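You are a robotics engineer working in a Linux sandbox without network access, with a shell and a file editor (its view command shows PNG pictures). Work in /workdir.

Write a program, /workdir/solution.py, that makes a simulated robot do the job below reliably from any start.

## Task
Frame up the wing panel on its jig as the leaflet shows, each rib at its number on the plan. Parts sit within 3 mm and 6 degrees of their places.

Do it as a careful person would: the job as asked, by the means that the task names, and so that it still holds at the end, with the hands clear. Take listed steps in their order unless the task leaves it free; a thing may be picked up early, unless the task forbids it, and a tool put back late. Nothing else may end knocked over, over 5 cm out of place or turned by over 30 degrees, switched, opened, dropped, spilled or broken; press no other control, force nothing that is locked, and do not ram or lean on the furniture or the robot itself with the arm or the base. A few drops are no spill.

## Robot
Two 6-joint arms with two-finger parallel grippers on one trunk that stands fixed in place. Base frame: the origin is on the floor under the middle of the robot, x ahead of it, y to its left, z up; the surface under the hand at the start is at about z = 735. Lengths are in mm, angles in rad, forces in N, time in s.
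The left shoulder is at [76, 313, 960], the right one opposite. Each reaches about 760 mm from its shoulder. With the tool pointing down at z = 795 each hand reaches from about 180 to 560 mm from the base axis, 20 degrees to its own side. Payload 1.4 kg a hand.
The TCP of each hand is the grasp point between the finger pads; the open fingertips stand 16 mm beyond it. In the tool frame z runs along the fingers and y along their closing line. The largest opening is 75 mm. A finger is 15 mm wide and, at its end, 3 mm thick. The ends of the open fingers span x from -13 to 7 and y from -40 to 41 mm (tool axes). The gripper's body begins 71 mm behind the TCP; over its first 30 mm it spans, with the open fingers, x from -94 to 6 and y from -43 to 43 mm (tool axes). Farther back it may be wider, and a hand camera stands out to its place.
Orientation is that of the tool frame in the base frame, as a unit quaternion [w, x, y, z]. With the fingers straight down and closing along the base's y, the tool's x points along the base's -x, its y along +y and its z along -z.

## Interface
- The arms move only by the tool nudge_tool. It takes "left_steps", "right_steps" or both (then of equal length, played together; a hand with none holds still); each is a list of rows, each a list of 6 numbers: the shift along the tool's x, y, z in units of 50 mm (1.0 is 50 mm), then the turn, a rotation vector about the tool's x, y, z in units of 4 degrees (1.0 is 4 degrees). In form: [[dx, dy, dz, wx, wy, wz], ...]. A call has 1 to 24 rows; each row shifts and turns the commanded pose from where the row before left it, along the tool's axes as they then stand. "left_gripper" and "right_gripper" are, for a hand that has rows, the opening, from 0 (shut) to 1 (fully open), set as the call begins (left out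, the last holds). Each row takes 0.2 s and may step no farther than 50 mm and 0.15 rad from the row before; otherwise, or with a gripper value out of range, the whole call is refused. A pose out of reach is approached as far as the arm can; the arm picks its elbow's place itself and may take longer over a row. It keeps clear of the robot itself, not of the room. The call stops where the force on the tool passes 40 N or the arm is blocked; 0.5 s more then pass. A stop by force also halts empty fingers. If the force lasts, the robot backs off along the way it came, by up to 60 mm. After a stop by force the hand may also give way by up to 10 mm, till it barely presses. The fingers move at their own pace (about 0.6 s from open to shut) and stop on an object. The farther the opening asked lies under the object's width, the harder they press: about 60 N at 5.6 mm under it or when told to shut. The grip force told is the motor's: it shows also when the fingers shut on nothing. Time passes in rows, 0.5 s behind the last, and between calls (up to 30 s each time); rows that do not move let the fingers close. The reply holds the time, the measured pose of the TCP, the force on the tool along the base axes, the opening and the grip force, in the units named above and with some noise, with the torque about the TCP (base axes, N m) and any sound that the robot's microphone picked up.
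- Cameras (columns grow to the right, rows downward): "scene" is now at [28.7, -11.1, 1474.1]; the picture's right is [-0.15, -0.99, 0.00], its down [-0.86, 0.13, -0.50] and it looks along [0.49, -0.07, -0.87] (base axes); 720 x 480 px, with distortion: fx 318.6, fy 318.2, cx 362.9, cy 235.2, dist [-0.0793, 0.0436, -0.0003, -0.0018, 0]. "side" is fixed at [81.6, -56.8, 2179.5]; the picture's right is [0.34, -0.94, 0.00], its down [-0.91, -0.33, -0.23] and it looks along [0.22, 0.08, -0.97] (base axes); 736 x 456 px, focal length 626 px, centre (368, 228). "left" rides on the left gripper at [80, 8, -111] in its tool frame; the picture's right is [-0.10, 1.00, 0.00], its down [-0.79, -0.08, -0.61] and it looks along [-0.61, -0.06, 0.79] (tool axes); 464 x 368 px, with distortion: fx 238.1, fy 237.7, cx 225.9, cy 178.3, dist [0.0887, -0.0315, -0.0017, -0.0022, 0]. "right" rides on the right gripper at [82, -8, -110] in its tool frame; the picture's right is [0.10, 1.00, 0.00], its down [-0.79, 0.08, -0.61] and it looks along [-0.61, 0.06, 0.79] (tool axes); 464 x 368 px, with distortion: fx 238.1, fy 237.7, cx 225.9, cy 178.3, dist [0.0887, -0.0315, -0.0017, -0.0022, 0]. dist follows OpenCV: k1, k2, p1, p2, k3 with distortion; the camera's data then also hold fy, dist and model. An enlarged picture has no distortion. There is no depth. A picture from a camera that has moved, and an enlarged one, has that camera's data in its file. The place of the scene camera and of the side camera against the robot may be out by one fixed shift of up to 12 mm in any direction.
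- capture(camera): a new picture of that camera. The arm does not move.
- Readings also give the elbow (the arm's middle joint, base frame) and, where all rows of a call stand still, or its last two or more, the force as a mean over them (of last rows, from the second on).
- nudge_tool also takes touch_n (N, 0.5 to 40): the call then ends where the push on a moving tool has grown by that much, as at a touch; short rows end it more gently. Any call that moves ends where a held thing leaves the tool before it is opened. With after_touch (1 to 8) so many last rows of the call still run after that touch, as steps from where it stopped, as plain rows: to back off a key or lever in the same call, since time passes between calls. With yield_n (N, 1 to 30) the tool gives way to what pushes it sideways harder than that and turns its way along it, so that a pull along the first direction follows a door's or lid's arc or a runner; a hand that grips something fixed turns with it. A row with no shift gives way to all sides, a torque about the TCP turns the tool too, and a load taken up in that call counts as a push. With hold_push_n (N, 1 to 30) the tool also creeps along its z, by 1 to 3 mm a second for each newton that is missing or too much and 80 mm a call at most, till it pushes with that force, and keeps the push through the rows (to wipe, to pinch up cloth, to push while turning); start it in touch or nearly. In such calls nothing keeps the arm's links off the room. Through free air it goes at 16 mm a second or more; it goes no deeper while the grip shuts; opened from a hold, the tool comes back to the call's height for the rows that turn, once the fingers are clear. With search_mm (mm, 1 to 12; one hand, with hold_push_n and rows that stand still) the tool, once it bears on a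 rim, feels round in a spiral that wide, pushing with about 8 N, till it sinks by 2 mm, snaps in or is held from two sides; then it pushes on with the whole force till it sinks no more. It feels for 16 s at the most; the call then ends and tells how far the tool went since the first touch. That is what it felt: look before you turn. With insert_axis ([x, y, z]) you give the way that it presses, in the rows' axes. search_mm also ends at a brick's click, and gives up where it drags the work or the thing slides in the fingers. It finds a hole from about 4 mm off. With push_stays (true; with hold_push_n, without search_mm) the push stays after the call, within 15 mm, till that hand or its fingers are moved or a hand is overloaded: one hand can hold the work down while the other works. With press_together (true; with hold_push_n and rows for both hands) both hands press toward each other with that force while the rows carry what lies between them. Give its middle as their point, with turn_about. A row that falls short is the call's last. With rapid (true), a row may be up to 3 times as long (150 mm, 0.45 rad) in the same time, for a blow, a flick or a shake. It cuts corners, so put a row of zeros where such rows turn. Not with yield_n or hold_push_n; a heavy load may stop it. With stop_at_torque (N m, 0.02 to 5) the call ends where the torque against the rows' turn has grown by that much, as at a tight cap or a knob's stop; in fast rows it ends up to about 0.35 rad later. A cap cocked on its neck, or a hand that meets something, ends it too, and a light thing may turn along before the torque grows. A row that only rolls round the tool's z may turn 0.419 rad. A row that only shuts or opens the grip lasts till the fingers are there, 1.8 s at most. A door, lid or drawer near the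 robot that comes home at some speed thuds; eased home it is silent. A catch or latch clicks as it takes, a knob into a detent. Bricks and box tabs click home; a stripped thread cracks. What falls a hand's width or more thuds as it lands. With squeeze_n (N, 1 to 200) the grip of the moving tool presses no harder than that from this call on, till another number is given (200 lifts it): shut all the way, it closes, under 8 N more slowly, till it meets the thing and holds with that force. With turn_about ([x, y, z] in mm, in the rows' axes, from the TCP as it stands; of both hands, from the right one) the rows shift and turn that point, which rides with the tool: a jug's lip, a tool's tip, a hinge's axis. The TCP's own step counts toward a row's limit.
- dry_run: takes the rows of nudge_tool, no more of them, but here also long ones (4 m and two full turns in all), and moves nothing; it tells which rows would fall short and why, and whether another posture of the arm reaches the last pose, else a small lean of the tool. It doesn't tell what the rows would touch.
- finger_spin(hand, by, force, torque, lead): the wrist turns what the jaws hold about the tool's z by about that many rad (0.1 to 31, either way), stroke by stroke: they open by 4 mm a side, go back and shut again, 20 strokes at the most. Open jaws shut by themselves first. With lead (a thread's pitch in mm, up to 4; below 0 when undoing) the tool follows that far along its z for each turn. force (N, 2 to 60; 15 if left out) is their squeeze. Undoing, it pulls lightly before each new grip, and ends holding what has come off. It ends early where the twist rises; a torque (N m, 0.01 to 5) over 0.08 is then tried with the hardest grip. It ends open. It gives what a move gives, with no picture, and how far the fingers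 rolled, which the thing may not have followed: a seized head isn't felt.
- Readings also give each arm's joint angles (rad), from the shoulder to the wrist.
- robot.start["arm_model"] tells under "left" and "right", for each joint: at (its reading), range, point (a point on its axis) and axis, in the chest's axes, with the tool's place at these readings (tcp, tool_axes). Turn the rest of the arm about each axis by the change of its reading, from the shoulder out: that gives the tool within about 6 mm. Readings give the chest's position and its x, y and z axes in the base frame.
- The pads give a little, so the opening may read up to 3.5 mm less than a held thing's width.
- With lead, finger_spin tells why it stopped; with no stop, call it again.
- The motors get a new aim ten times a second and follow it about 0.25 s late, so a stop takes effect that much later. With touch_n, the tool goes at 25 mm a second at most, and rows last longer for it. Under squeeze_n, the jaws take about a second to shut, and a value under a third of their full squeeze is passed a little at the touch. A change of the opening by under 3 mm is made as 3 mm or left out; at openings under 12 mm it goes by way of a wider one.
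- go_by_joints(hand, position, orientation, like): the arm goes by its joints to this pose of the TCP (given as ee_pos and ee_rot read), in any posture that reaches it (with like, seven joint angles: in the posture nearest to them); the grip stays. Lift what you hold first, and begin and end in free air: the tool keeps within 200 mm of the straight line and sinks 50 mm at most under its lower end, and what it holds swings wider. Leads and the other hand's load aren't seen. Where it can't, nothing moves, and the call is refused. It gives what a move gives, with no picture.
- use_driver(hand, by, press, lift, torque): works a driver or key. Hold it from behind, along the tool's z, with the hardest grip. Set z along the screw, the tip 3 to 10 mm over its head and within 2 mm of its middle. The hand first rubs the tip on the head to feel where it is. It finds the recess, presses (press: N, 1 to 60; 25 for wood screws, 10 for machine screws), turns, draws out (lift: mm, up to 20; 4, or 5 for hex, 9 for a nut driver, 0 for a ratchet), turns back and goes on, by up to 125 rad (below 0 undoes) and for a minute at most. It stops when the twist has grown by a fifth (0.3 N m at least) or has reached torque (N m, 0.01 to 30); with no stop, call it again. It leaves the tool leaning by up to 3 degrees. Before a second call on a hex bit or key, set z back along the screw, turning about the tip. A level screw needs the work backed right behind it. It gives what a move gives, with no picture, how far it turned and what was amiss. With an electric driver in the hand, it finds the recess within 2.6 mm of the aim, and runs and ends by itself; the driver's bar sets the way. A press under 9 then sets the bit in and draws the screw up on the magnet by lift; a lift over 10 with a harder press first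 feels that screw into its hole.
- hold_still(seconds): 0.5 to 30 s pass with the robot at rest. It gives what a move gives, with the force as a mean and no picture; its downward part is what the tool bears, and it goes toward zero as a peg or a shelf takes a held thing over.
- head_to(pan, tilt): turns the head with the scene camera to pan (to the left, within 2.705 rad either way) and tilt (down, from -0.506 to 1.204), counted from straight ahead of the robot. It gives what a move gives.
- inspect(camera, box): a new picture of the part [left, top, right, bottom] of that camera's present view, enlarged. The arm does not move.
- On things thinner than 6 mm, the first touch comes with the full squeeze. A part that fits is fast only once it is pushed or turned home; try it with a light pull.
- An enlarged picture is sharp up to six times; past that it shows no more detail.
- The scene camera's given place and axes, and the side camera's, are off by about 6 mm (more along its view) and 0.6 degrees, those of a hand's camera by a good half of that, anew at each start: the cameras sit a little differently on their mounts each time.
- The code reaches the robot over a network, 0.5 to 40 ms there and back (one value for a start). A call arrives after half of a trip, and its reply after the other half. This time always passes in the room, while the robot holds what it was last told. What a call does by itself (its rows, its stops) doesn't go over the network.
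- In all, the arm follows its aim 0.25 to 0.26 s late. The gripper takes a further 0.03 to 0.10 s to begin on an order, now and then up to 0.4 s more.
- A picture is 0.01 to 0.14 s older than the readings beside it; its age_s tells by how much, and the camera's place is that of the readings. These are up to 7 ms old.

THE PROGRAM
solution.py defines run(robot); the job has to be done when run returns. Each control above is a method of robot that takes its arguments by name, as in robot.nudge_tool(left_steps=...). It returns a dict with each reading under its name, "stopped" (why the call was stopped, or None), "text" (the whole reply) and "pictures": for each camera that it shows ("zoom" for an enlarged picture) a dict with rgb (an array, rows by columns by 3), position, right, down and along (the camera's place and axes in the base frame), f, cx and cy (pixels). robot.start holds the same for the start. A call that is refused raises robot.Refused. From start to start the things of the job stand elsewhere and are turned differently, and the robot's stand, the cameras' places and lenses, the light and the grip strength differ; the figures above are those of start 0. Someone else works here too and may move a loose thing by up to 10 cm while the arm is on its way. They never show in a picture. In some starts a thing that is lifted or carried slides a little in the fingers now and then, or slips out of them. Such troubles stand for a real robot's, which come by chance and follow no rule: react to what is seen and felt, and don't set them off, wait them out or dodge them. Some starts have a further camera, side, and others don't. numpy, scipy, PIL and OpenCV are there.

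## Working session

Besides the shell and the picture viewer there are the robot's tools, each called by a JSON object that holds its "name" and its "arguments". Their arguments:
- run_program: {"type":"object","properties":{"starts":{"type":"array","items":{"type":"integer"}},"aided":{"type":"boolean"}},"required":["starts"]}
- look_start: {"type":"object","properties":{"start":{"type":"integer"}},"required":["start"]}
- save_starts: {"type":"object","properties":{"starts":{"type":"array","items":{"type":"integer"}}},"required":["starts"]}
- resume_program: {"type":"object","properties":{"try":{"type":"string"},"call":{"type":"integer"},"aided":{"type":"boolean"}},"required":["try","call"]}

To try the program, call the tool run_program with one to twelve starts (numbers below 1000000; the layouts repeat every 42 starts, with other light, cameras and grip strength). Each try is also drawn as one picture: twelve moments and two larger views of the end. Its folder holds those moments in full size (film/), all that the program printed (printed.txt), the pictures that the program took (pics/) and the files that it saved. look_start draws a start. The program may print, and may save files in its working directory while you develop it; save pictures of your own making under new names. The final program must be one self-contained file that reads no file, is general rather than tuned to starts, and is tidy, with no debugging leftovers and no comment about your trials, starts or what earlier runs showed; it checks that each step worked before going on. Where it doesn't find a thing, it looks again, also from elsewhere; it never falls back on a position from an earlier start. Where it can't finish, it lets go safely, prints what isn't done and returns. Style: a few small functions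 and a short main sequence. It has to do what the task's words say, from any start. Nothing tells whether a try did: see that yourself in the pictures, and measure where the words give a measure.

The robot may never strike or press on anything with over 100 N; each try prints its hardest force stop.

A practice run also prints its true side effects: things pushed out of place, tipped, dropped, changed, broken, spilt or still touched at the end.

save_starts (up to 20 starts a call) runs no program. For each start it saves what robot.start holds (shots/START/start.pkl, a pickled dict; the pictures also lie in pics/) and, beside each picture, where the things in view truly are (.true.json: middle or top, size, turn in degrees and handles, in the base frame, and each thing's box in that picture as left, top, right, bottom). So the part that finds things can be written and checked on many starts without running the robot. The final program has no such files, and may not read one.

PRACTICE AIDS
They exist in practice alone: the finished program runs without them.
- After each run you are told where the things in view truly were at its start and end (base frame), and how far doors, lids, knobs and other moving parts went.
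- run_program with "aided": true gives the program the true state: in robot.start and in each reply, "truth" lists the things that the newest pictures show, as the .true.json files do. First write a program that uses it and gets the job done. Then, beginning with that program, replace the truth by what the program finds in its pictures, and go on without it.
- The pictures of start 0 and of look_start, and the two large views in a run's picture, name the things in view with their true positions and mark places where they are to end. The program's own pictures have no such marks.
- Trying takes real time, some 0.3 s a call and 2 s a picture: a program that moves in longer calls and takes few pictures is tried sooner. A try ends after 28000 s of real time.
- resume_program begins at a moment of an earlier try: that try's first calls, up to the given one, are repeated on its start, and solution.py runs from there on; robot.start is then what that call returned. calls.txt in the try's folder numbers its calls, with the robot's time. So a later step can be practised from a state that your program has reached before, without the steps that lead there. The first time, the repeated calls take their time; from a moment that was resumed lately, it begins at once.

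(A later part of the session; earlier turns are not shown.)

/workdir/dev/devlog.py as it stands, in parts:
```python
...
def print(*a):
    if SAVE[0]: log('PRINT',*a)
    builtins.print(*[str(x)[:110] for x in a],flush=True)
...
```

{"name": "run_program", "arguments": {"starts": [168,169,170,173,174,176,177,179,180,182,184,199]}}

```text
start 168: the program ran to its end; ended at 1707 s after 743 calls; force stops 0; side effects: none; picture: runs/059_start168/film.png
truly, at the start (base frame, mm): wing jig middle [443.0, -20.0, 761.0], turned -90.0 degrees; leading edge strip middle [630.0, -14.0, 767.0], turned -93.0 degrees; trailing edge strip middle [584.0, -14.0, 762.0], turned -84.0 degrees; slotted spar web middle [309.0, -10.0, 756.0], turned -90.0 degrees; numbered rib middle [411.0, -365.0, 759.0], turned -180.0 degrees; numbered rib middle [411.0, 332.0, 759.0], turned 180.0 degrees; numbered rib middle [523.0, -362.0, 758.0], turned 180.0 degrees; numbered rib middle [523.0, 334.0, 758.0], turned 180.0 degrees; numbered rib middle [355.0, -360.0, 758.0], turned -180.0 degrees; numbered rib middle [355.0, 337.0, 757.0], turned -180.0 degrees; numbered rib middle [467.0, -357.0, 757.0], turned 180.0 degrees; numbered rib middle [467.0, 339.0, 756.0], turned 180.0 degrees; numbered rib middle [579.0, 340.0, 756.0], turned 180.0 degrees; top spar middle [277.0, -20.0, 762.0], turned -90.0 degrees; wing tip block middle [586.0, -334.0, 753.0], turned -4.0 degrees; green project board middle [455.0, -20.0, 747.0], turned -90.0 degrees
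truly, at the end (base frame, mm): wing jig middle [443.0, -20.0, 761.0], turned -90.0 degrees; leading edge strip middle [363.0, -14.0, 771.0], turned -90.0 degrees; trailing edge strip middle [504.0, -14.0, 766.0], turned -90.0 degrees; slotted spar web middle [408.0, -10.0, 772.0], turned -90.0 degrees; numbered rib middle [435.0, 170.0, 775.0], turned -90.0 degrees; numbered rib middle [434.0, 125.0, 775.0], turned -90.0 degrees; numbered rib middle [432.0, 80.0, 774.0], turned -90.0 degrees; numbered rib middle [431.0, 35.0, 774.0], turned -90.0 degrees; numbered rib middle [430.0, -10.0, 774.0], turned -90.0 degrees; numbered rib middle [428.0, -55.0, 773.0], turned -90.0 degrees; numbered rib middle [427.0, -100.0, 773.0], turned -90.0 degrees; numbered rib middle [426.0, -145.0, 772.0], turned -90.0 degrees; numbered rib middle [424.0, -190.0, 772.0], turned -90.0 degrees; top spar middle [408.0, -10.0, 781.0], turned -90.0 degrees; wing tip block middle [424.0, -216.0, 769.0], turned -90.0 degrees; racing drone middle [408.0, 781.0, 963.0], turned -2.0 degrees
Not done: nothing

start 169: the program ran to its end; ended at 1226 s after 540 calls; force stops 0; side effects: none; picture: runs/059_start169/film.png
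truly, at the start (base frame, mm): wing jig middle [443.0, 30.0, 761.0], turned -90.0 degrees; leading edge strip middle [630.0, 36.0, 767.0], turned -93.0 degrees; trailing edge strip middle [584.0, 36.0, 762.0], turned -84.0 degrees; slotted spar web middle [309.0, 40.0, 756.0], turned -90.0 degrees; numbered rib middle [411.0, -315.0, 759.0], turned -180.0 degrees; numbered rib middle [411.0, 382.0, 759.0], turned 180.0 degrees; numbered rib middle [523.0, -312.0, 758.0], turned 180.0 degrees; numbered rib middle [523.0, 384.0, 758.0], turned 180.0 degrees; numbered rib middle [355.0, -310.0, 758.0], turned -180.0 degrees; numbered rib middle [355.0, 387.0, 757.0], turned -180.0 degrees; numbered rib middle [467.0, -307.0, 757.0], turned 180.0 degrees; numbered rib middle [467.0, 389.0, 756.0], turned 180.0 degrees; numbered rib middle [579.0, 390.0, 756.0], turned 180.0 degrees; top spar middle [277.0, 30.0, 762.0], turned -90.0 degrees; wing tip block middle [586.0, -284.0, 753.0], turned -4.0 degrees; racing drone middle [408.0, 831.0, 963.0], turned -2.0 degrees
truly, at the end (base frame, mm): wing jig middle [443.0, 30.0, 761.0], turned -90.0 degrees; leading edge strip middle [362.0, 36.0, 771.0], turned -90.0 degrees; trailing edge strip middle [504.0, 36.0, 766.0], turned -90.0 degrees; slotted spar web middle [408.0, 40.0, 772.0], turned -90.0 degrees; numbered rib middle [435.0, 220.0, 775.0], turned -90.0 degrees; numbered rib middle [434.0, 175.0, 775.0], turned -90.0 degrees; numbered rib middle [433.0, 130.0, 774.0], turned -90.0 degrees; numbered rib middle [431.0, 85.0, 774.0], turned -90.0 degrees; numbered rib middle [430.0, 40.0, 774.0], turned -90.0 degrees; numbered rib middle [429.0, -5.0, 773.0], turned -90.0 degrees; numbered rib middle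 [428.0, -50.0, 773.0], turned -90.0 degrees; numbered rib middle [427.0, -95.0, 772.0], turned -90.0 degrees; numbered rib middle [425.0, -140.0, 772.0], turned -90.0 degrees; top spar middle [408.0, 39.0, 781.0], turned -90.0 degrees; wing tip block middle [424.0, -167.0, 769.0], turned -90.0 degrees; drone prop middle [-56.0, 768.0, 953.0], turned 7.0 degrees
Not done: nothing

start 170: the program ran to its end; ended at 1548 s after 669 calls; force stops 0; side effects: none; picture: runs/059_start170/film.png
truly, at the start (base frame, mm): wing jig middle [443.0, -120.0, 761.0], turned -90.0 degrees; leading edge strip middle [630.0, -114.0, 767.0], turned -93.0 degrees; trailing edge strip middle [584.0, -114.0, 762.0], turned -84.0 degrees; slotted spar web middle [309.0, -110.0, 756.0], turned -90.0 degrees; numbered rib middle [411.0, -465.0, 759.0], turned -180.0 degrees; numbered rib middle [411.0, 232.0, 759.0], turned 180.0 degrees; numbered rib middle [523.0, -462.0, 758.0], turned 180.0 degrees; numbered rib middle [523.0, 234.0, 758.0], turned 180.0 degrees; numbered rib middle [355.0, -460.0, 758.0], turned -180.0 degrees; numbered rib middle [355.0, 237.0, 757.0], turned -180.0 degrees; numbered rib middle [467.0, -457.0, 757.0], turned 180.0 degrees; numbered rib middle [467.0, 239.0, 756.0], turned 180.0 degrees; numbered rib middle [579.0, 240.0, 756.0], turned 180.0 degrees; top spar middle [277.0, -120.0, 762.0], turned -90.0 degrees; wing tip block middle [586.0, -434.0, 753.0], turned -4.0 degrees; green project board middle [455.0, -120.0, 747.0], turned -90.0 degrees
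truly, at the end (base frame, mm): wing jig middle [443.0, -120.0, 761.0], turned -90.0 degrees; leading edge strip middle [362.0, -114.0, 771.0], turned -90.0 degrees; trailing edge strip middle [504.0, -114.0, 766.0], turned -90.0 degrees; slotted spar web middle [408.0, -110.0, 772.0], turned -90.0 degrees; numbered rib middle [435.0, 70.0, 775.0], turned -90.0 degrees; numbered rib middle [434.0, 25.0, 775.0], turned -90.0 degrees; numbered rib middle [433.0, -20.0, 774.0], turned -90.0 degrees; numbered rib middle [431.0, -65.0, 774.0], turned -90.0 degrees; numbered rib middle [430.0, -110.0, 774.0], turned -90.0 degrees; numbered rib middle [429.0, -155.0, 773.0], turned -90.0 degrees; numbered rib middle [428.0, -200.0, 773.0], turned -90.0 degrees; numbered rib middle [427.0, -245.0, 772.0], turned -90.0 degrees; numbered rib middle [425.0, -290.0, 772.0], turned -90.0 degrees; top spar middle [408.0, -110.0, 781.0], turned -90.0 degrees; wing tip block middle [425.0, -316.0, 769.0], turned -90.0 degrees; racing drone middle [408.0, 681.0, 963.0], turned -2.0 degrees
Not done: nothing

start 173: the program ran to its end; ended at 1330 s after 597 calls; force stops 0; side effects: none; picture: runs/059_start173/film.png
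truly, at the start (base frame, mm): wing jig middle [393.0, 80.0, 761.0], turned -90.0 degrees; leading edge strip middle [580.0, 86.0, 767.0], turned -93.0 degrees; trailing edge strip middle [534.0, 86.0, 762.0], turned -84.0 degrees; slotted spar web middle [259.0, 90.0, 756.0], turned -90.0 degrees; numbered rib middle [361.0, -265.0, 759.0], turned -180.0 degrees; numbered rib middle [361.0, 432.0, 759.0], turned 180.0 degrees; numbered rib middle [473.0, -262.0, 758.0], turned 180.0 degrees; numbered rib middle [473.0, 434.0, 758.0], turned 180.0 degrees; numbered rib middle [305.0, -260.0, 758.0], turned -180.0 degrees; numbered rib middle [305.0, 437.0, 757.0], turned -180.0 degrees; numbered rib middle [417.0, -257.0, 757.0], turned 180.0 degrees; numbered rib middle [417.0, 439.0, 756.0], turned 180.0 degrees; numbered rib middle [529.0, 440.0, 756.0], turned 180.0 degrees; top spar middle [227.0, 80.0, 762.0], turned -90.0 degrees; wing tip block middle [536.0, -234.0, 753.0], turned -4.0 degrees; green project board middle [405.0, 80.0, 747.0], turned -90.0 degrees
truly, at the end (base frame, mm): wing jig middle [393.0, 80.0, 761.0], turned -90.0 degrees; leading edge strip middle [313.0, 86.0, 771.0], turned -90.0 degrees; trailing edge strip middle [454.0, 86.0, 766.0], turned -90.0 degrees; slotted spar web middle [358.0, 90.0, 772.0], turned -90.0 degrees; numbered rib middle [385.0, 270.0, 775.0], turned -90.0 degrees; numbered rib middle [384.0, 225.0, 775.0], turned -90.0 degrees; numbered rib middle [383.0, 180.0, 774.0], turned -90.0 degrees; numbered rib middle [381.0, 135.0, 774.0], turned -90.0 degrees; numbered rib middle [380.0, 90.0, 774.0], turned -90.0 degrees; numbered rib middle [379.0, 45.0, 773.0], turned -90.0 degrees; numbered rib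 middle [378.0, 0.0, 773.0], turned -90.0 degrees; numbered rib middle [376.0, -45.0, 772.0], turned -90.0 degrees; numbered rib middle [375.0, -91.0, 772.0], turned -90.0 degrees; top spar middle [358.0, 89.0, 781.0], turned -90.0 degrees; wing tip block middle [374.0, -116.0, 769.0], turned -90.0 degrees
tip block: the right hand does not see what it should
Not done: nothing

start 174: the program ran to its end; ended at 1286 s after 572 calls; force stops 0; side effects: none; picture: runs/059_start174/film.png
truly, at the start (base frame, mm): wing jig middle [393.0, -120.0, 761.0], turned -90.0 degrees; leading edge strip middle [580.0, -114.0, 767.0], turned -93.0 degrees; trailing edge strip middle [534.0, -114.0, 762.0], turned -84.0 degrees; slotted spar web middle [259.0, -110.0, 756.0], turned -90.0 degrees; numbered rib middle [361.0, -465.0, 759.0], turned -180.0 degrees; numbered rib middle [361.0, 232.0, 759.0], turned 180.0 degrees; numbered rib middle [473.0, -462.0, 758.0], turned 180.0 degrees; numbered rib middle [473.0, 234.0, 758.0], turned 180.0 degrees; numbered rib middle [305.0, -460.0, 758.0], turned -180.0 degrees; numbered rib middle [305.0, 237.0, 757.0], turned -180.0 degrees; numbered rib middle [417.0, -457.0, 757.0], turned 180.0 degrees; numbered rib middle [417.0, 239.0, 756.0], turned 180.0 degrees; numbered rib middle [529.0, 240.0, 756.0], turned 180.0 degrees; top spar middle [227.0, -120.0, 762.0], turned -90.0 degrees; wing tip block middle [536.0, -434.0, 753.0], turned -4.0 degrees; green project board middle [405.0, -120.0, 747.0], turned -90.0 degrees
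truly, at the end (base frame, mm): wing jig middle [393.0, -120.0, 761.0], turned -90.0 degrees; leading edge strip middle [312.0, -113.0, 771.0], turned -90.0 degrees; trailing edge strip middle [454.0, -114.0, 766.0], turned -90.0 degrees; slotted spar web middle [358.0, -110.0, 772.0], turned -90.0 degrees; numbered rib middle [385.0, 71.0, 775.0], turned -90.0 degrees; numbered rib middle [384.0, 26.0, 775.0], turned -90.0 degrees; numbered rib middle [382.0, -19.0, 774.0], turned -90.0 degrees; numbered rib middle [381.0, -65.0, 774.0], turned -90.0 degrees; numbered rib middle [380.0, -110.0, 774.0], turned -90.0 degrees; numbered rib middle [378.0, -155.0, 773.0], turned -90.0 degrees; numbered rib middle [377.0, -200.0, 773.0], turned -90.0 degrees; numbered rib middle [376.0, -245.0, 772.0], turned -90.0 degrees; numbered rib middle [375.0, -290.0, 772.0], turned -90.0 degrees; top spar middle [358.0, -110.0, 781.0], turned -90.0 degrees; wing tip block middle [374.0, -316.0, 769.0], turned -90.0 degrees; carbon arm middle [149.0, 584.0, 952.0], turned 3.0 degrees
Not done: nothing

start 176: the program ran to its end; ended at 1412 s after 623 calls; force stops 0; side effects: none; picture: runs/059_start176/film.png
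truly, at the start (base frame, mm): wing jig middle [493.0, -70.0, 761.0], turned -90.0 degrees; leading edge strip middle [680.0, -64.0, 767.0], turned -93.0 degrees; trailing edge strip middle [634.0, -64.0, 762.0], turned -84.0 degrees; slotted spar web middle [359.0, -60.0, 756.0], turned -90.0 degrees; numbered rib middle [461.0, -415.0, 759.0], turned -180.0 degrees; numbered rib middle [461.0, 282.0, 759.0], turned 180.0 degrees; numbered rib middle [573.0, -412.0, 758.0], turned 180.0 degrees; numbered rib middle [573.0, 284.0, 758.0], turned 180.0 degrees; numbered rib middle [405.0, -410.0, 758.0], turned -180.0 degrees; numbered rib middle [405.0, 287.0, 757.0], turned -180.0 degrees; numbered rib middle [517.0, -407.0, 757.0], turned 180.0 degrees; numbered rib middle [517.0, 289.0, 756.0], turned 180.0 degrees; numbered rib middle [629.0, 290.0, 756.0], turned 180.0 degrees; top spar middle [327.0, -70.0, 762.0], turned -90.0 degrees; wing tip block middle [636.0, -384.0, 753.0], turned -4.0 degrees; green project board middle [505.0, -70.0, 747.0], turned -90.0 degrees
truly, at the end (base frame, mm): wing jig middle [493.0, -70.0, 761.0], turned -90.0 degrees; leading edge strip middle [412.0, -63.0, 771.0], turned -90.0 degrees; trailing edge strip middle [554.0, -64.0, 766.0], turned -90.0 degrees; slotted spar web middle [458.0, -60.0, 772.0], turned -90.0 degrees; numbered rib middle [485.0, 120.0, 775.0], turned -90.0 degrees; numbered rib middle [484.0, 75.0, 775.0], turned -90.0 degrees; numbered rib middle [483.0, 30.0, 774.0], turned -90.0 degrees; numbered rib middle [481.0, -15.0, 774.0], turned -90.0 degrees; numbered rib middle [480.0, -60.0, 774.0], turned -90.0 degrees; numbered rib middle [479.0, -105.0, 773.0], turned -90.0 degrees; numbered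 rib middle [477.0, -149.0, 773.0], turned -90.0 degrees; numbered rib middle [476.0, -194.0, 772.0], turned -91.0 degrees; numbered rib middle [475.0, -240.0, 772.0], turned -90.0 degrees; top spar middle [459.0, -61.0, 781.0], turned -90.0 degrees; wing tip block middle [475.0, -267.0, 769.0], turned -90.0 degrees; racing drone middle [458.0, 731.0, 963.0], turned -2.0 degrees
Not done: nothing

start 177: the program ran to its end; ended at 1218 s after 535 calls; force stops 0; side effects: none; picture: runs/059_start177/film.png
truly, at the start (base frame, mm): wing jig middle [443.0, -70.0, 761.0], turned -90.0 degrees; leading edge strip middle [630.0, -64.0, 767.0], turned -93.0 degrees; trailing edge strip middle [584.0, -64.0, 762.0], turned -84.0 degrees; slotted spar web middle [309.0, -60.0, 756.0], turned -90.0 degrees; numbered rib middle [411.0, -415.0, 759.0], turned -180.0 degrees; numbered rib middle [411.0, 282.0, 759.0], turned 180.0 degrees; numbered rib middle [523.0, -412.0, 758.0], turned 180.0 degrees; numbered rib middle [523.0, 284.0, 758.0], turned 180.0 degrees; numbered rib middle [355.0, -410.0, 758.0], turned -180.0 degrees; numbered rib middle [355.0, 287.0, 757.0], turned -180.0 degrees; numbered rib middle [467.0, -407.0, 757.0], turned 180.0 degrees; numbered rib middle [467.0, 289.0, 756.0], turned 180.0 degrees; numbered rib middle [579.0, 290.0, 756.0], turned 180.0 degrees; top spar middle [277.0, -70.0, 762.0], turned -90.0 degrees; wing tip block middle [586.0, -384.0, 753.0], turned -4.0 degrees; green project board middle [455.0, -70.0, 747.0], turned -90.0 degrees
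truly, at the end (base frame, mm): wing jig middle [443.0, -70.0, 761.0], turned -90.0 degrees; leading edge strip middle [363.0, -64.0, 771.0], turned -90.0 degrees; trailing edge strip middle [504.0, -64.0, 766.0], turned -90.0 degrees; slotted spar web middle [408.0, -60.0, 772.0], turned -90.0 degrees; numbered rib middle [435.0, 121.0, 775.0], turned -90.0 degrees; numbered rib middle [434.0, 75.0, 775.0], turned -90.0 degrees; numbered rib middle [433.0, 30.0, 774.0], turned -90.0 degrees; numbered rib middle [431.0, -15.0, 774.0], turned -90.0 degrees; numbered rib middle [430.0, -60.0, 774.0], turned -90.0 degrees; numbered rib middle [429.0, -105.0, 773.0], turned -90.0 degrees; numbered rib middle [427.0, -150.0, 773.0], turned -90.0 degrees; numbered rib middle [426.0, -195.0, 772.0], turned -90.0 degrees; numbered rib middle [424.0, -240.0, 772.0], turned -90.0 degrees; top spar middle [408.0, -61.0, 781.0], turned -90.0 degrees; wing tip block middle [424.0, -267.0, 769.0], turned -90.0 degrees; racing drone middle [408.0, 731.0, 963.0], turned -2.0 degrees
Not done: nothing

start 179: the program ran to its end; ended at 1392 s after 609 calls; force stops 0; side effects: none; picture: runs/059_start179/film.png
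truly, at the start (base frame, mm): wing jig middle [493.0, 30.0, 761.0], turned -90.0 degrees; leading edge strip middle [680.0, 36.0, 767.0], turned -93.0 degrees; trailing edge strip middle [634.0, 36.0, 762.0], turned -84.0 degrees; slotted spar web middle [359.0, 40.0, 756.0], turned -90.0 degrees; numbered rib middle [461.0, -315.0, 759.0], turned -180.0 degrees; numbered rib middle [461.0, 382.0, 759.0], turned 180.0 degrees; numbered rib middle [573.0, -312.0, 758.0], turned 180.0 degrees; numbered rib middle [573.0, 384.0, 758.0], turned 180.0 degrees; numbered rib middle [405.0, -310.0, 758.0], turned -180.0 degrees; numbered rib middle [405.0, 387.0, 757.0], turned -180.0 degrees; numbered rib middle [517.0, -307.0, 757.0], turned 180.0 degrees; numbered rib middle [517.0, 389.0, 756.0], turned 180.0 degrees; numbered rib middle [629.0, 390.0, 756.0], turned 180.0 degrees; top spar middle [327.0, 30.0, 762.0], turned -90.0 degrees; wing tip block middle [636.0, -284.0, 753.0], turned -4.0 degrees; green project board middle [505.0, 30.0, 747.0], turned -90.0 degrees
truly, at the end (base frame, mm): wing jig middle [493.0, 30.0, 761.0], turned -90.0 degrees; leading edge strip middle [413.0, 36.0, 771.0], turned -90.0 degrees; trailing edge strip middle [554.0, 36.0, 766.0], turned -90.0 degrees; slotted spar web middle [458.0, 40.0, 772.0], turned -90.0 degrees; numbered rib middle [485.0, 220.0, 775.0], turned -90.0 degrees; numbered rib middle [484.0, 175.0, 775.0], turned -90.0 degrees; numbered rib middle [483.0, 130.0, 774.0], turned -90.0 degrees; numbered rib middle [481.0, 85.0, 774.0], turned -90.0 degrees; numbered rib middle [480.0, 40.0, 774.0], turned -90.0 degrees; numbered rib middle [479.0, -5.0, 773.0], turned -90.0 degrees; numbered rib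 middle [478.0, -50.0, 773.0], turned -90.0 degrees; numbered rib middle [476.0, -95.0, 772.0], turned -90.0 degrees; numbered rib middle [475.0, -140.0, 772.0], turned -90.0 degrees; top spar middle [458.0, 40.0, 781.0], turned -90.0 degrees; wing tip block middle [474.0, -167.0, 769.0], turned -90.0 degrees; carbon arm middle [249.0, 734.0, 952.0], turned 3.0 degrees
Not done: nothing

start 180: the program ran to its end; ended at 1401 s after 630 calls; force stops 0; side effects: none; picture: runs/059_start180/film.png
truly, at the start (base frame, mm): wing jig middle [493.0, -20.0, 761.0], turned -90.0 degrees; leading edge strip middle [680.0, -14.0, 767.0], turned -93.0 degrees; trailing edge strip middle [634.0, -14.0, 762.0], turned -84.0 degrees; slotted spar web middle [359.0, -10.0, 756.0], turned -90.0 degrees; numbered rib middle [461.0, -365.0, 759.0], turned -180.0 degrees; numbered rib middle [461.0, 332.0, 759.0], turned 180.0 degrees; numbered rib middle [573.0, -362.0, 758.0], turned 180.0 degrees; numbered rib middle [573.0, 334.0, 758.0], turned 180.0 degrees; numbered rib middle [405.0, -360.0, 758.0], turned -180.0 degrees; numbered rib middle [405.0, 337.0, 757.0], turned -180.0 degrees; numbered rib middle [517.0, -357.0, 757.0], turned 180.0 degrees; numbered rib middle [517.0, 339.0, 756.0], turned 180.0 degrees; numbered rib middle [629.0, 340.0, 756.0], turned 180.0 degrees; top spar middle [327.0, -20.0, 762.0], turned -90.0 degrees; wing tip block middle [636.0, -334.0, 753.0], turned -4.0 degrees; racing drone middle [458.0, 781.0, 963.0], turned -2.0 degrees
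truly, at the end (base frame, mm): wing jig middle [493.0, -20.0, 761.0], turned -90.0 degrees; leading edge strip middle [412.0, -14.0, 771.0], turned -90.0 degrees; trailing edge strip middle [554.0, -14.0, 766.0], turned -90.0 degrees; slotted spar web middle [458.0, -10.0, 772.0], turned -90.0 degrees; numbered rib middle [485.0, 170.0, 775.0], turned -90.0 degrees; numbered rib middle [484.0, 125.0, 775.0], turned -90.0 degrees; numbered rib middle [482.0, 80.0, 774.0], turned -90.0 degrees; numbered rib middle [481.0, 35.0, 774.0], turned -90.0 degrees; numbered rib middle [480.0, -10.0, 774.0], turned -90.0 degrees; numbered rib middle [479.0, -55.0, 773.0], turned -90.0 degrees; numbered rib middle [477.0, -100.0, 773.0], turned -90.0 degrees; numbered rib middle [476.0, -145.0, 772.0], turned -90.0 degrees; numbered rib middle [475.0, -190.0, 772.0], turned -90.0 degrees; top spar middle [458.0, -10.0, 781.0], turned -90.0 degrees; wing tip block middle [474.0, -216.0, 769.0], turned -90.0 degrees; racing drone middle [458.0, 781.0, 963.0], turned -2.0 degrees
tip block: the right hand does not see what it should
Not done: nothing

start 182: the program ran to its end; ended at 1243 s after 559 calls; force stops 0; side effects: none; picture: runs/059_start182/film.png
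truly, at the start (base frame, mm): wing jig middle [393.0, -70.0, 761.0], turned -90.0 degrees; leading edge strip middle [580.0, -64.0, 767.0], turned -93.0 degrees; trailing edge strip middle [534.0, -64.0, 762.0], turned -84.0 degrees; slotted spar web middle [259.0, -60.0, 756.0], turned -90.0 degrees; numbered rib middle [361.0, -415.0, 759.0], turned -180.0 degrees; numbered rib middle [361.0, 282.0, 759.0], turned 180.0 degrees; numbered rib middle [473.0, -412.0, 758.0], turned 180.0 degrees; numbered rib middle [473.0, 284.0, 758.0], turned 180.0 degrees; numbered rib middle [305.0, -410.0, 758.0], turned -180.0 degrees; numbered rib middle [305.0, 287.0, 757.0], turned -180.0 degrees; numbered rib middle [417.0, -407.0, 757.0], turned 180.0 degrees; numbered rib middle [417.0, 289.0, 756.0], turned 180.0 degrees; numbered rib middle [529.0, 290.0, 756.0], turned 180.0 degrees; top spar middle [227.0, -70.0, 762.0], turned -90.0 degrees; wing tip block middle [536.0, -384.0, 753.0], turned -4.0 degrees; green project board middle [405.0, -70.0, 747.0], turned -90.0 degrees
truly, at the end (base frame, mm): wing jig middle [393.0, -70.0, 761.0], turned -90.0 degrees; leading edge strip middle [312.0, -64.0, 771.0], turned -90.0 degrees; trailing edge strip middle [454.0, -64.0, 766.0], turned -90.0 degrees; slotted spar web middle [358.0, -59.0, 772.0], turned -90.0 degrees; numbered rib middle [385.0, 121.0, 775.0], turned -90.0 degrees; numbered rib middle [383.0, 76.0, 775.0], turned -90.0 degrees; numbered rib middle [382.0, 30.0, 774.0], turned -90.0 degrees; numbered rib middle [381.0, -15.0, 774.0], turned -90.0 degrees; numbered rib middle [380.0, -60.0, 774.0], turned -90.0 degrees; numbered rib middle [378.0, -105.0, 773.0], turned -90.0 degrees; numbered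 rib middle [377.0, -149.0, 773.0], turned -90.0 degrees; numbered rib middle [376.0, -195.0, 772.0], turned -90.0 degrees; numbered rib middle [375.0, -239.0, 772.0], turned -90.0 degrees; top spar middle [358.0, -60.0, 781.0], turned -90.0 degrees; wing tip block middle [374.0, -266.0, 769.0], turned -90.0 degrees; racing drone middle [358.0, 731.0, 963.0], turned -2.0 degrees
Not done: nothing

start 184: the program ran to its end; ended at 1261 s after 555 calls; force stops 0; side effects: none; picture: runs/059_start184/film.png
truly, at the start (base frame, mm): wing jig middle [393.0, -120.0, 761.0], turned -90.0 degrees; leading edge strip middle [580.0, -114.0, 767.0], turned -93.0 degrees; trailing edge strip middle [534.0, -114.0, 762.0], turned -84.0 degrees; slotted spar web middle [259.0, -110.0, 756.0], turned -90.0 degrees; numbered rib middle [361.0, -465.0, 759.0], turned -180.0 degrees; numbered rib middle [361.0, 232.0, 759.0], turned 180.0 degrees; numbered rib middle [473.0, -462.0, 758.0], turned 180.0 degrees; numbered rib middle [473.0, 234.0, 758.0], turned 180.0 degrees; numbered rib middle [305.0, -460.0, 758.0], turned -180.0 degrees; numbered rib middle [305.0, 237.0, 757.0], turned -180.0 degrees; numbered rib middle [417.0, -457.0, 757.0], turned 180.0 degrees; numbered rib middle [417.0, 239.0, 756.0], turned 180.0 degrees; numbered rib middle [529.0, 240.0, 756.0], turned 180.0 degrees; top spar middle [227.0, -120.0, 762.0], turned -90.0 degrees; wing tip block middle [536.0, -434.0, 753.0], turned -4.0 degrees; green project board middle [405.0, -120.0, 747.0], turned -90.0 degrees
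truly, at the end (base frame, mm): wing jig middle [393.0, -120.0, 761.0], turned -90.0 degrees; leading edge strip middle [312.0, -114.0, 771.0], turned -90.0 degrees; trailing edge strip middle [454.0, -114.0, 766.0], turned -90.0 degrees; slotted spar web middle [358.0, -110.0, 772.0], turned -90.0 degrees; numbered rib middle [385.0, 70.0, 775.0], turned -90.0 degrees; numbered rib middle [384.0, 25.0, 775.0], turned -90.0 degrees; numbered rib middle [383.0, -20.0, 774.0], turned -90.0 degrees; numbered rib middle [382.0, -65.0, 774.0], turned -90.0 degrees; numbered rib middle [380.0, -110.0, 774.0], turned -90.0 degrees; numbered rib middle [379.0, -155.0, 773.0], turned -90.0 degrees; numbered rib middle [377.0, -199.0, 773.0], turned -90.0 degrees; numbered rib middle [376.0, -245.0, 772.0], turned -90.0 degrees; numbered rib middle [375.0, -290.0, 772.0], turned -90.0 degrees; top spar middle [359.0, -110.0, 781.0], turned -90.0 degrees; wing tip block middle [374.0, -317.0, 769.0], turned -90.0 degrees; carbon arm middle [149.0, 584.0, 952.0], turned 3.0 degrees
Not done: nothing

start 199: the program ran to its end; ended at 1274 s after 576 calls; force stops 0; side effects: none; picture: runs/059_start199/film.png
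truly, at the start (base frame, mm): wing jig middle [393.0, 80.0, 761.0], turned -90.0 degrees; leading edge strip middle [580.0, 86.0, 767.0], turned -93.0 degrees; trailing edge strip middle [534.0, 86.0, 762.0], turned -84.0 degrees; slotted spar web middle [259.0, 90.0, 756.0], turned -90.0 degrees; numbered rib middle [361.0, -265.0, 759.0], turned -180.0 degrees; numbered rib middle [361.0, 432.0, 759.0], turned 180.0 degrees; numbered rib middle [473.0, -262.0, 758.0], turned 180.0 degrees; numbered rib middle [473.0, 434.0, 758.0], turned 180.0 degrees; numbered rib middle [305.0, -260.0, 758.0], turned -180.0 degrees; numbered rib middle [305.0, 437.0, 757.0], turned -180.0 degrees; numbered rib middle [417.0, -257.0, 757.0], turned 180.0 degrees; numbered rib middle [417.0, 439.0, 756.0], turned 180.0 degrees; numbered rib middle [529.0, 440.0, 756.0], turned 180.0 degrees; top spar middle [227.0, 80.0, 762.0], turned -90.0 degrees; wing tip block middle [536.0, -234.0, 753.0], turned -4.0 degrees; green project board middle [405.0, 80.0, 747.0], turned -90.0 degrees
truly, at the end (base frame, mm): wing jig middle [393.0, 80.0, 761.0], turned -90.0 degrees; leading edge strip middle [312.0, 86.0, 771.0], turned -90.0 degrees; trailing edge strip middle [454.0, 86.0, 766.0], turned -90.0 degrees; slotted spar web middle [358.0, 90.0, 772.0], turned -90.0 degrees; numbered rib middle [385.0, 270.0, 775.0], turned -90.0 degrees; numbered rib middle [384.0, 225.0, 775.0], turned -90.0 degrees; numbered rib middle [383.0, 180.0, 774.0], turned -90.0 degrees; numbered rib middle [382.0, 135.0, 774.0], turned -90.0 degrees; numbered rib middle [380.0, 90.0, 774.0], turned -90.0 degrees; numbered rib middle [379.0, 45.0, 773.0], turned -90.0 degrees; numbered rib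 middle [378.0, 0.0, 773.0], turned -90.0 degrees; numbered rib middle [376.0, -45.0, 772.0], turned -90.0 degrees; numbered rib middle [375.0, -90.0, 772.0], turned -90.0 degrees; top spar middle [358.0, 89.0, 781.0], turned -90.0 degrees; wing tip block middle [374.0, -116.0, 769.0], turned -90.0 degrees; carbon arm middle [149.0, 784.0, 952.0], turned 3.0 degrees
Not done: nothing
```

View /workdir/runs/059_start173/film.png

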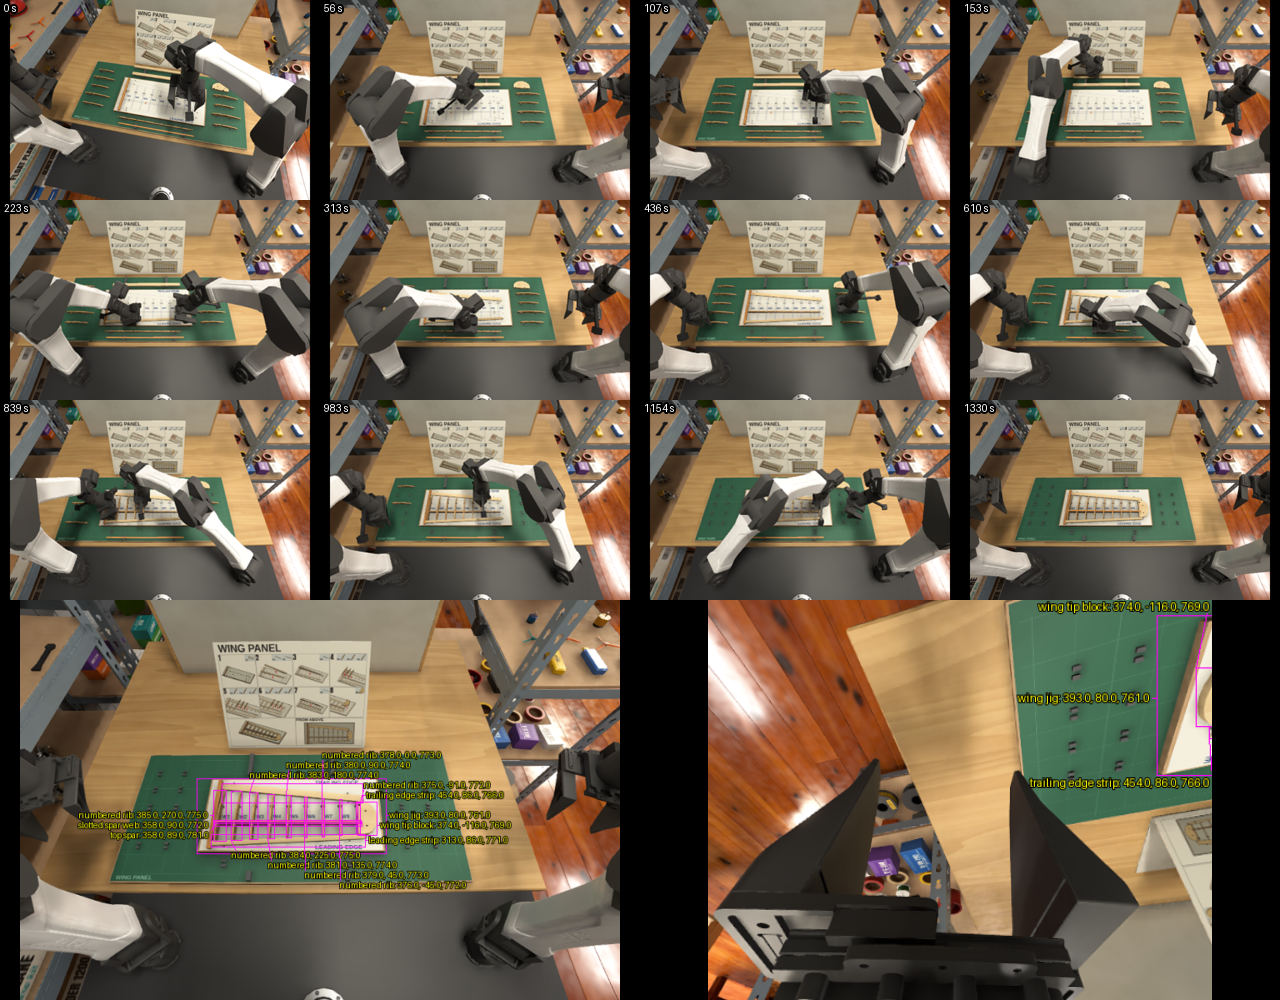

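```bash
cd /workdir; for s in 173 180; do echo == $s; ls runs/059_start$s/pics | grep png | wc -l; grep -n "" runs/059_start$s/calls.txt | awk '{print}' | grep -n -i "scene" | cut -c1-140 | tail -32; done; head -3 runs/059_start173/calls.txt | cut -c1-200; ls runs/059_start173/pics | tail -70 | grep png | tr '\n' ' '
```

```text
== 173
177
== 180
187
1 1.5 s head_to
2 3.7 s nudge_tool
3 8.1 s nudge_tool
547_zoom.png 549_zoom.png 564_zoom.png 565_zoom.png 568_zoom.png 569_zoom.png 573_zoom.png 581_zoom.png 583_zoom.png 585_zoom.png 594_zoom.png 595_zoom.png 597_zoom.png 600_zoom.png 601_zoom.png 603_zoom.png 607_zoom.png 612_zoom.png 613_zoom.png 614_zoom.png 615_zoom.png 616_zoom.png 617_zoom.png 618_zoom.png 619_zoom.png 620_zoom.png 621_zoom.png 622_zoom.png 626_zoom.png 637_zoom.png 639_zoom.png 644_zoom.png 645_zoom.png 648_zoom.png 649_zoom.png 
```

```bash
cd /workdir; ls runs/059_start180/pics | grep png | tail -32 | tr '\n' ' '; python3 - <<'P'
import cv2,glob,numpy as np,os
rows=[]
for s in (173,180):
    fs=sorted(glob.glob(f'runs/059_start{s}/pics/*_zoom.png'))
    n=[int(os.path.basename(f).split('_')[0]) for f in fs]
    runs=[i for i in range(len(n)-10) if n[i+10]-n[i]==10]
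    first,last=runs[0],runs[-1]
    pick=[fs[first+1],fs[last-1],fs[last+1]]
    print(s,pick)
    ims=[]
    for f in pick:
        im=cv2.resize(cv2.imread(f),(560,400)); cv2.putText(im,f'{s} '+os.path.basename(f),(5,20),0,0.6,(0,255,255),2); ims.append(im)
    rows.append(np.hstack(ims))
cv2.imwrite('dev/tip_events_059.png',np.vstack(rows))
P
```

```text
597_zoom.png 600_zoom.png 601_zoom.png 603_zoom.png 610_zoom.png 611_zoom.png 613_zoom.png 616_zoom.png 617_zoom.png 619_zoom.png 623_zoom.png 627_zoom.png 634_zoom.png 643_zoom.png 648_zoom.png 649_zoom.png 650_zoom.png 651_zoom.png 652_zoom.png 653_zoom.png 654_zoom.png 655_zoom.png 656_zoom.png 657_zoom.png 658_zoom.png 663_zoom.png 670_zoom.png 672_zoom.png 679_zoom.png 680_zoom.png 683_zoom.png 684_zoom.png 173 ['runs/059_start173/pics/006_zoom.png', 'runs/059_start173/pics/607_zoom.png', 'runs/059_start173/pics/613_zoom.png']
180 ['runs/059_start180/pics/006_zoom.png', 'runs/059_start180/pics/643_zoom.png', 'runs/059_start180/pics/649_zoom.png']
```

View /workdir/dev/tip_events_059.png

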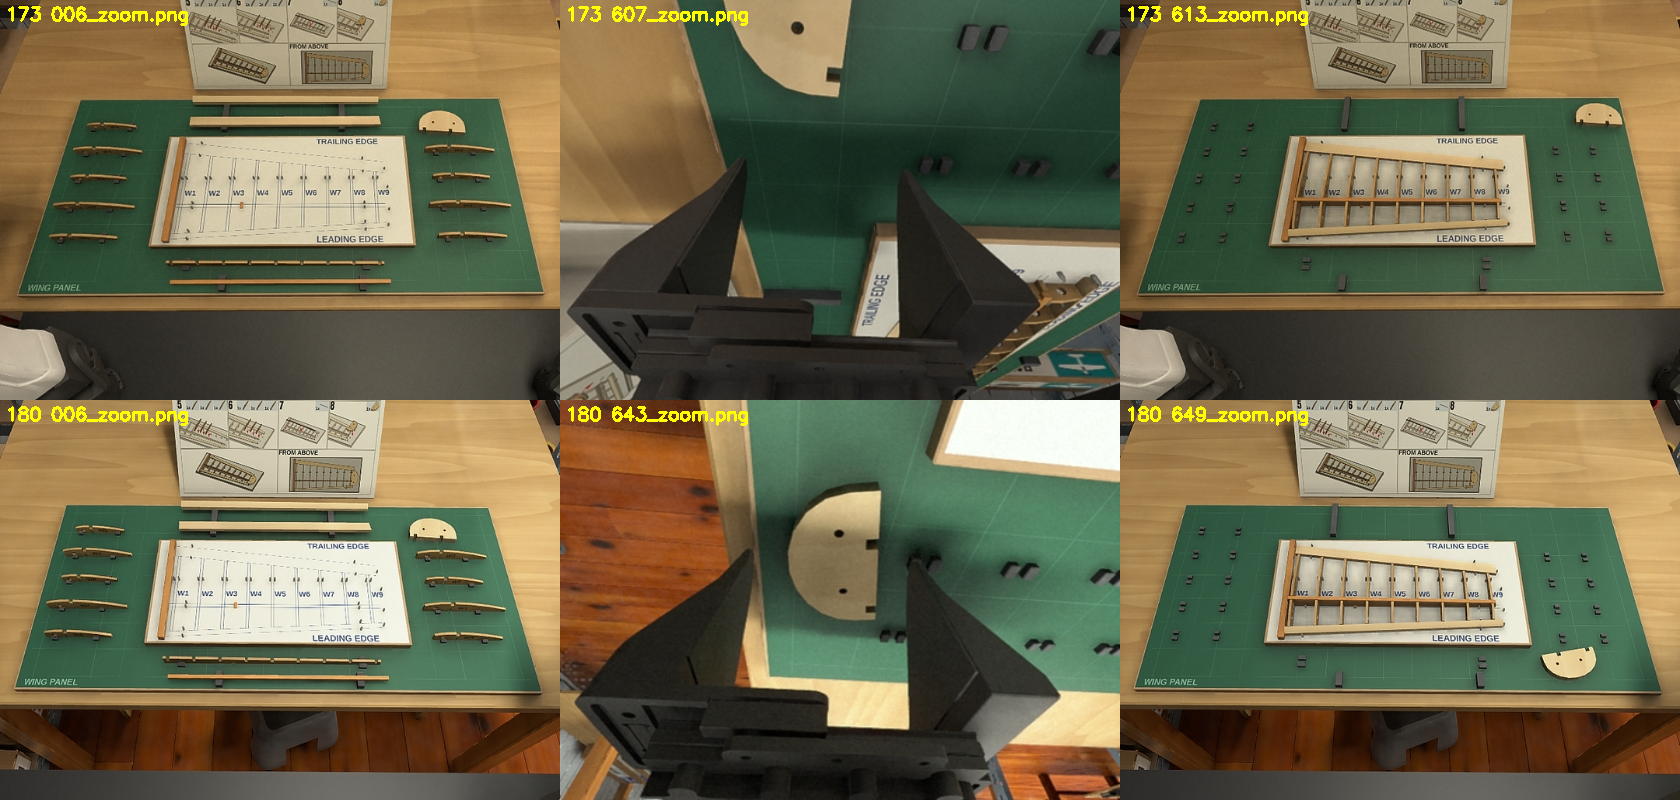

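```bash
cd /workdir; cmp solution.py runs/059_start168/solution.py && echo same; cat runs/059_start*/printed.txt | sort | uniq -c; python3 - <<'P'
import cv2,glob,numpy as np
ims=[]
for d in sorted(glob.glob('runs/059_start*')):
    im=cv2.imread(d+'/film.png')[400:600,970:1270]
    im=cv2.resize(im,(480,320),interpolation=cv2.INTER_CUBIC); cv2.putText(im,d[-3:],(400,25),0,0.8,(0,255,255),2); ims.append(im)
cv2.imwrite('dev/ends_059.png',np.vstack([np.hstack(ims[i:i+4]) for i in (0,4,8)]))
P
```

```text
same
     12 Not done: nothing
      2 tip block: the right hand does not see what it should
```

View /workdir/dev/ends_059.png

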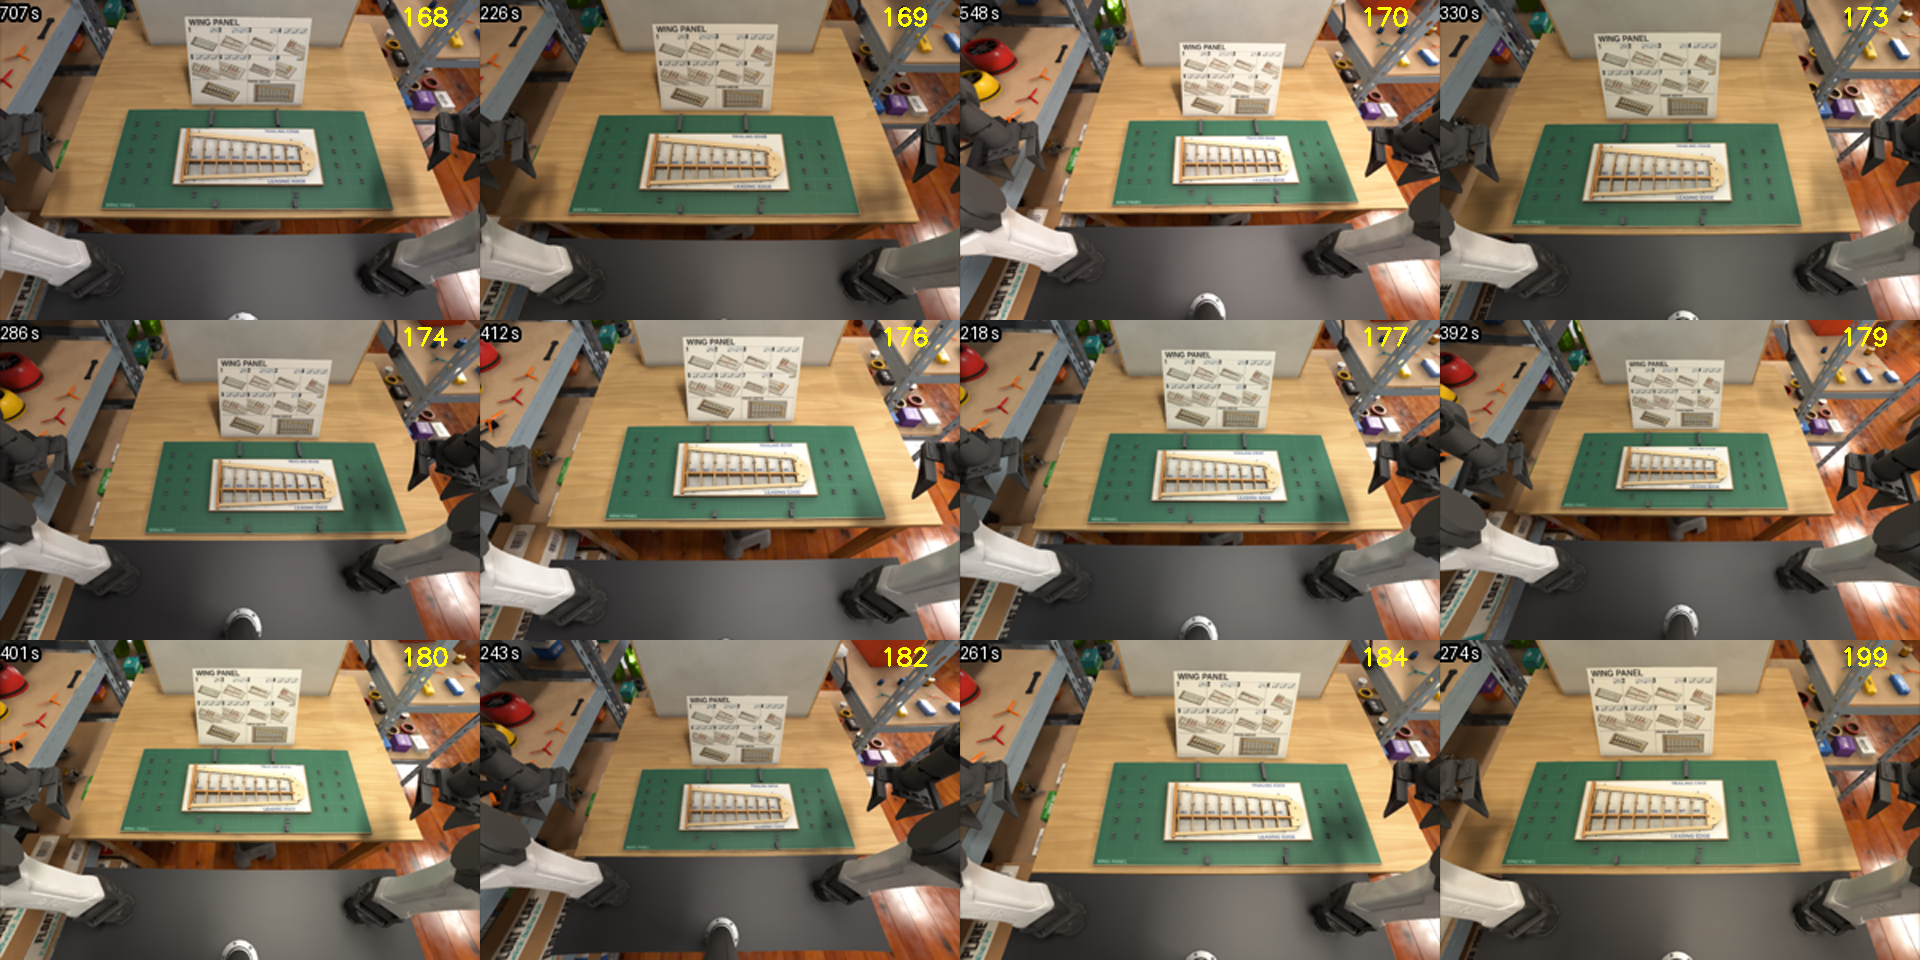

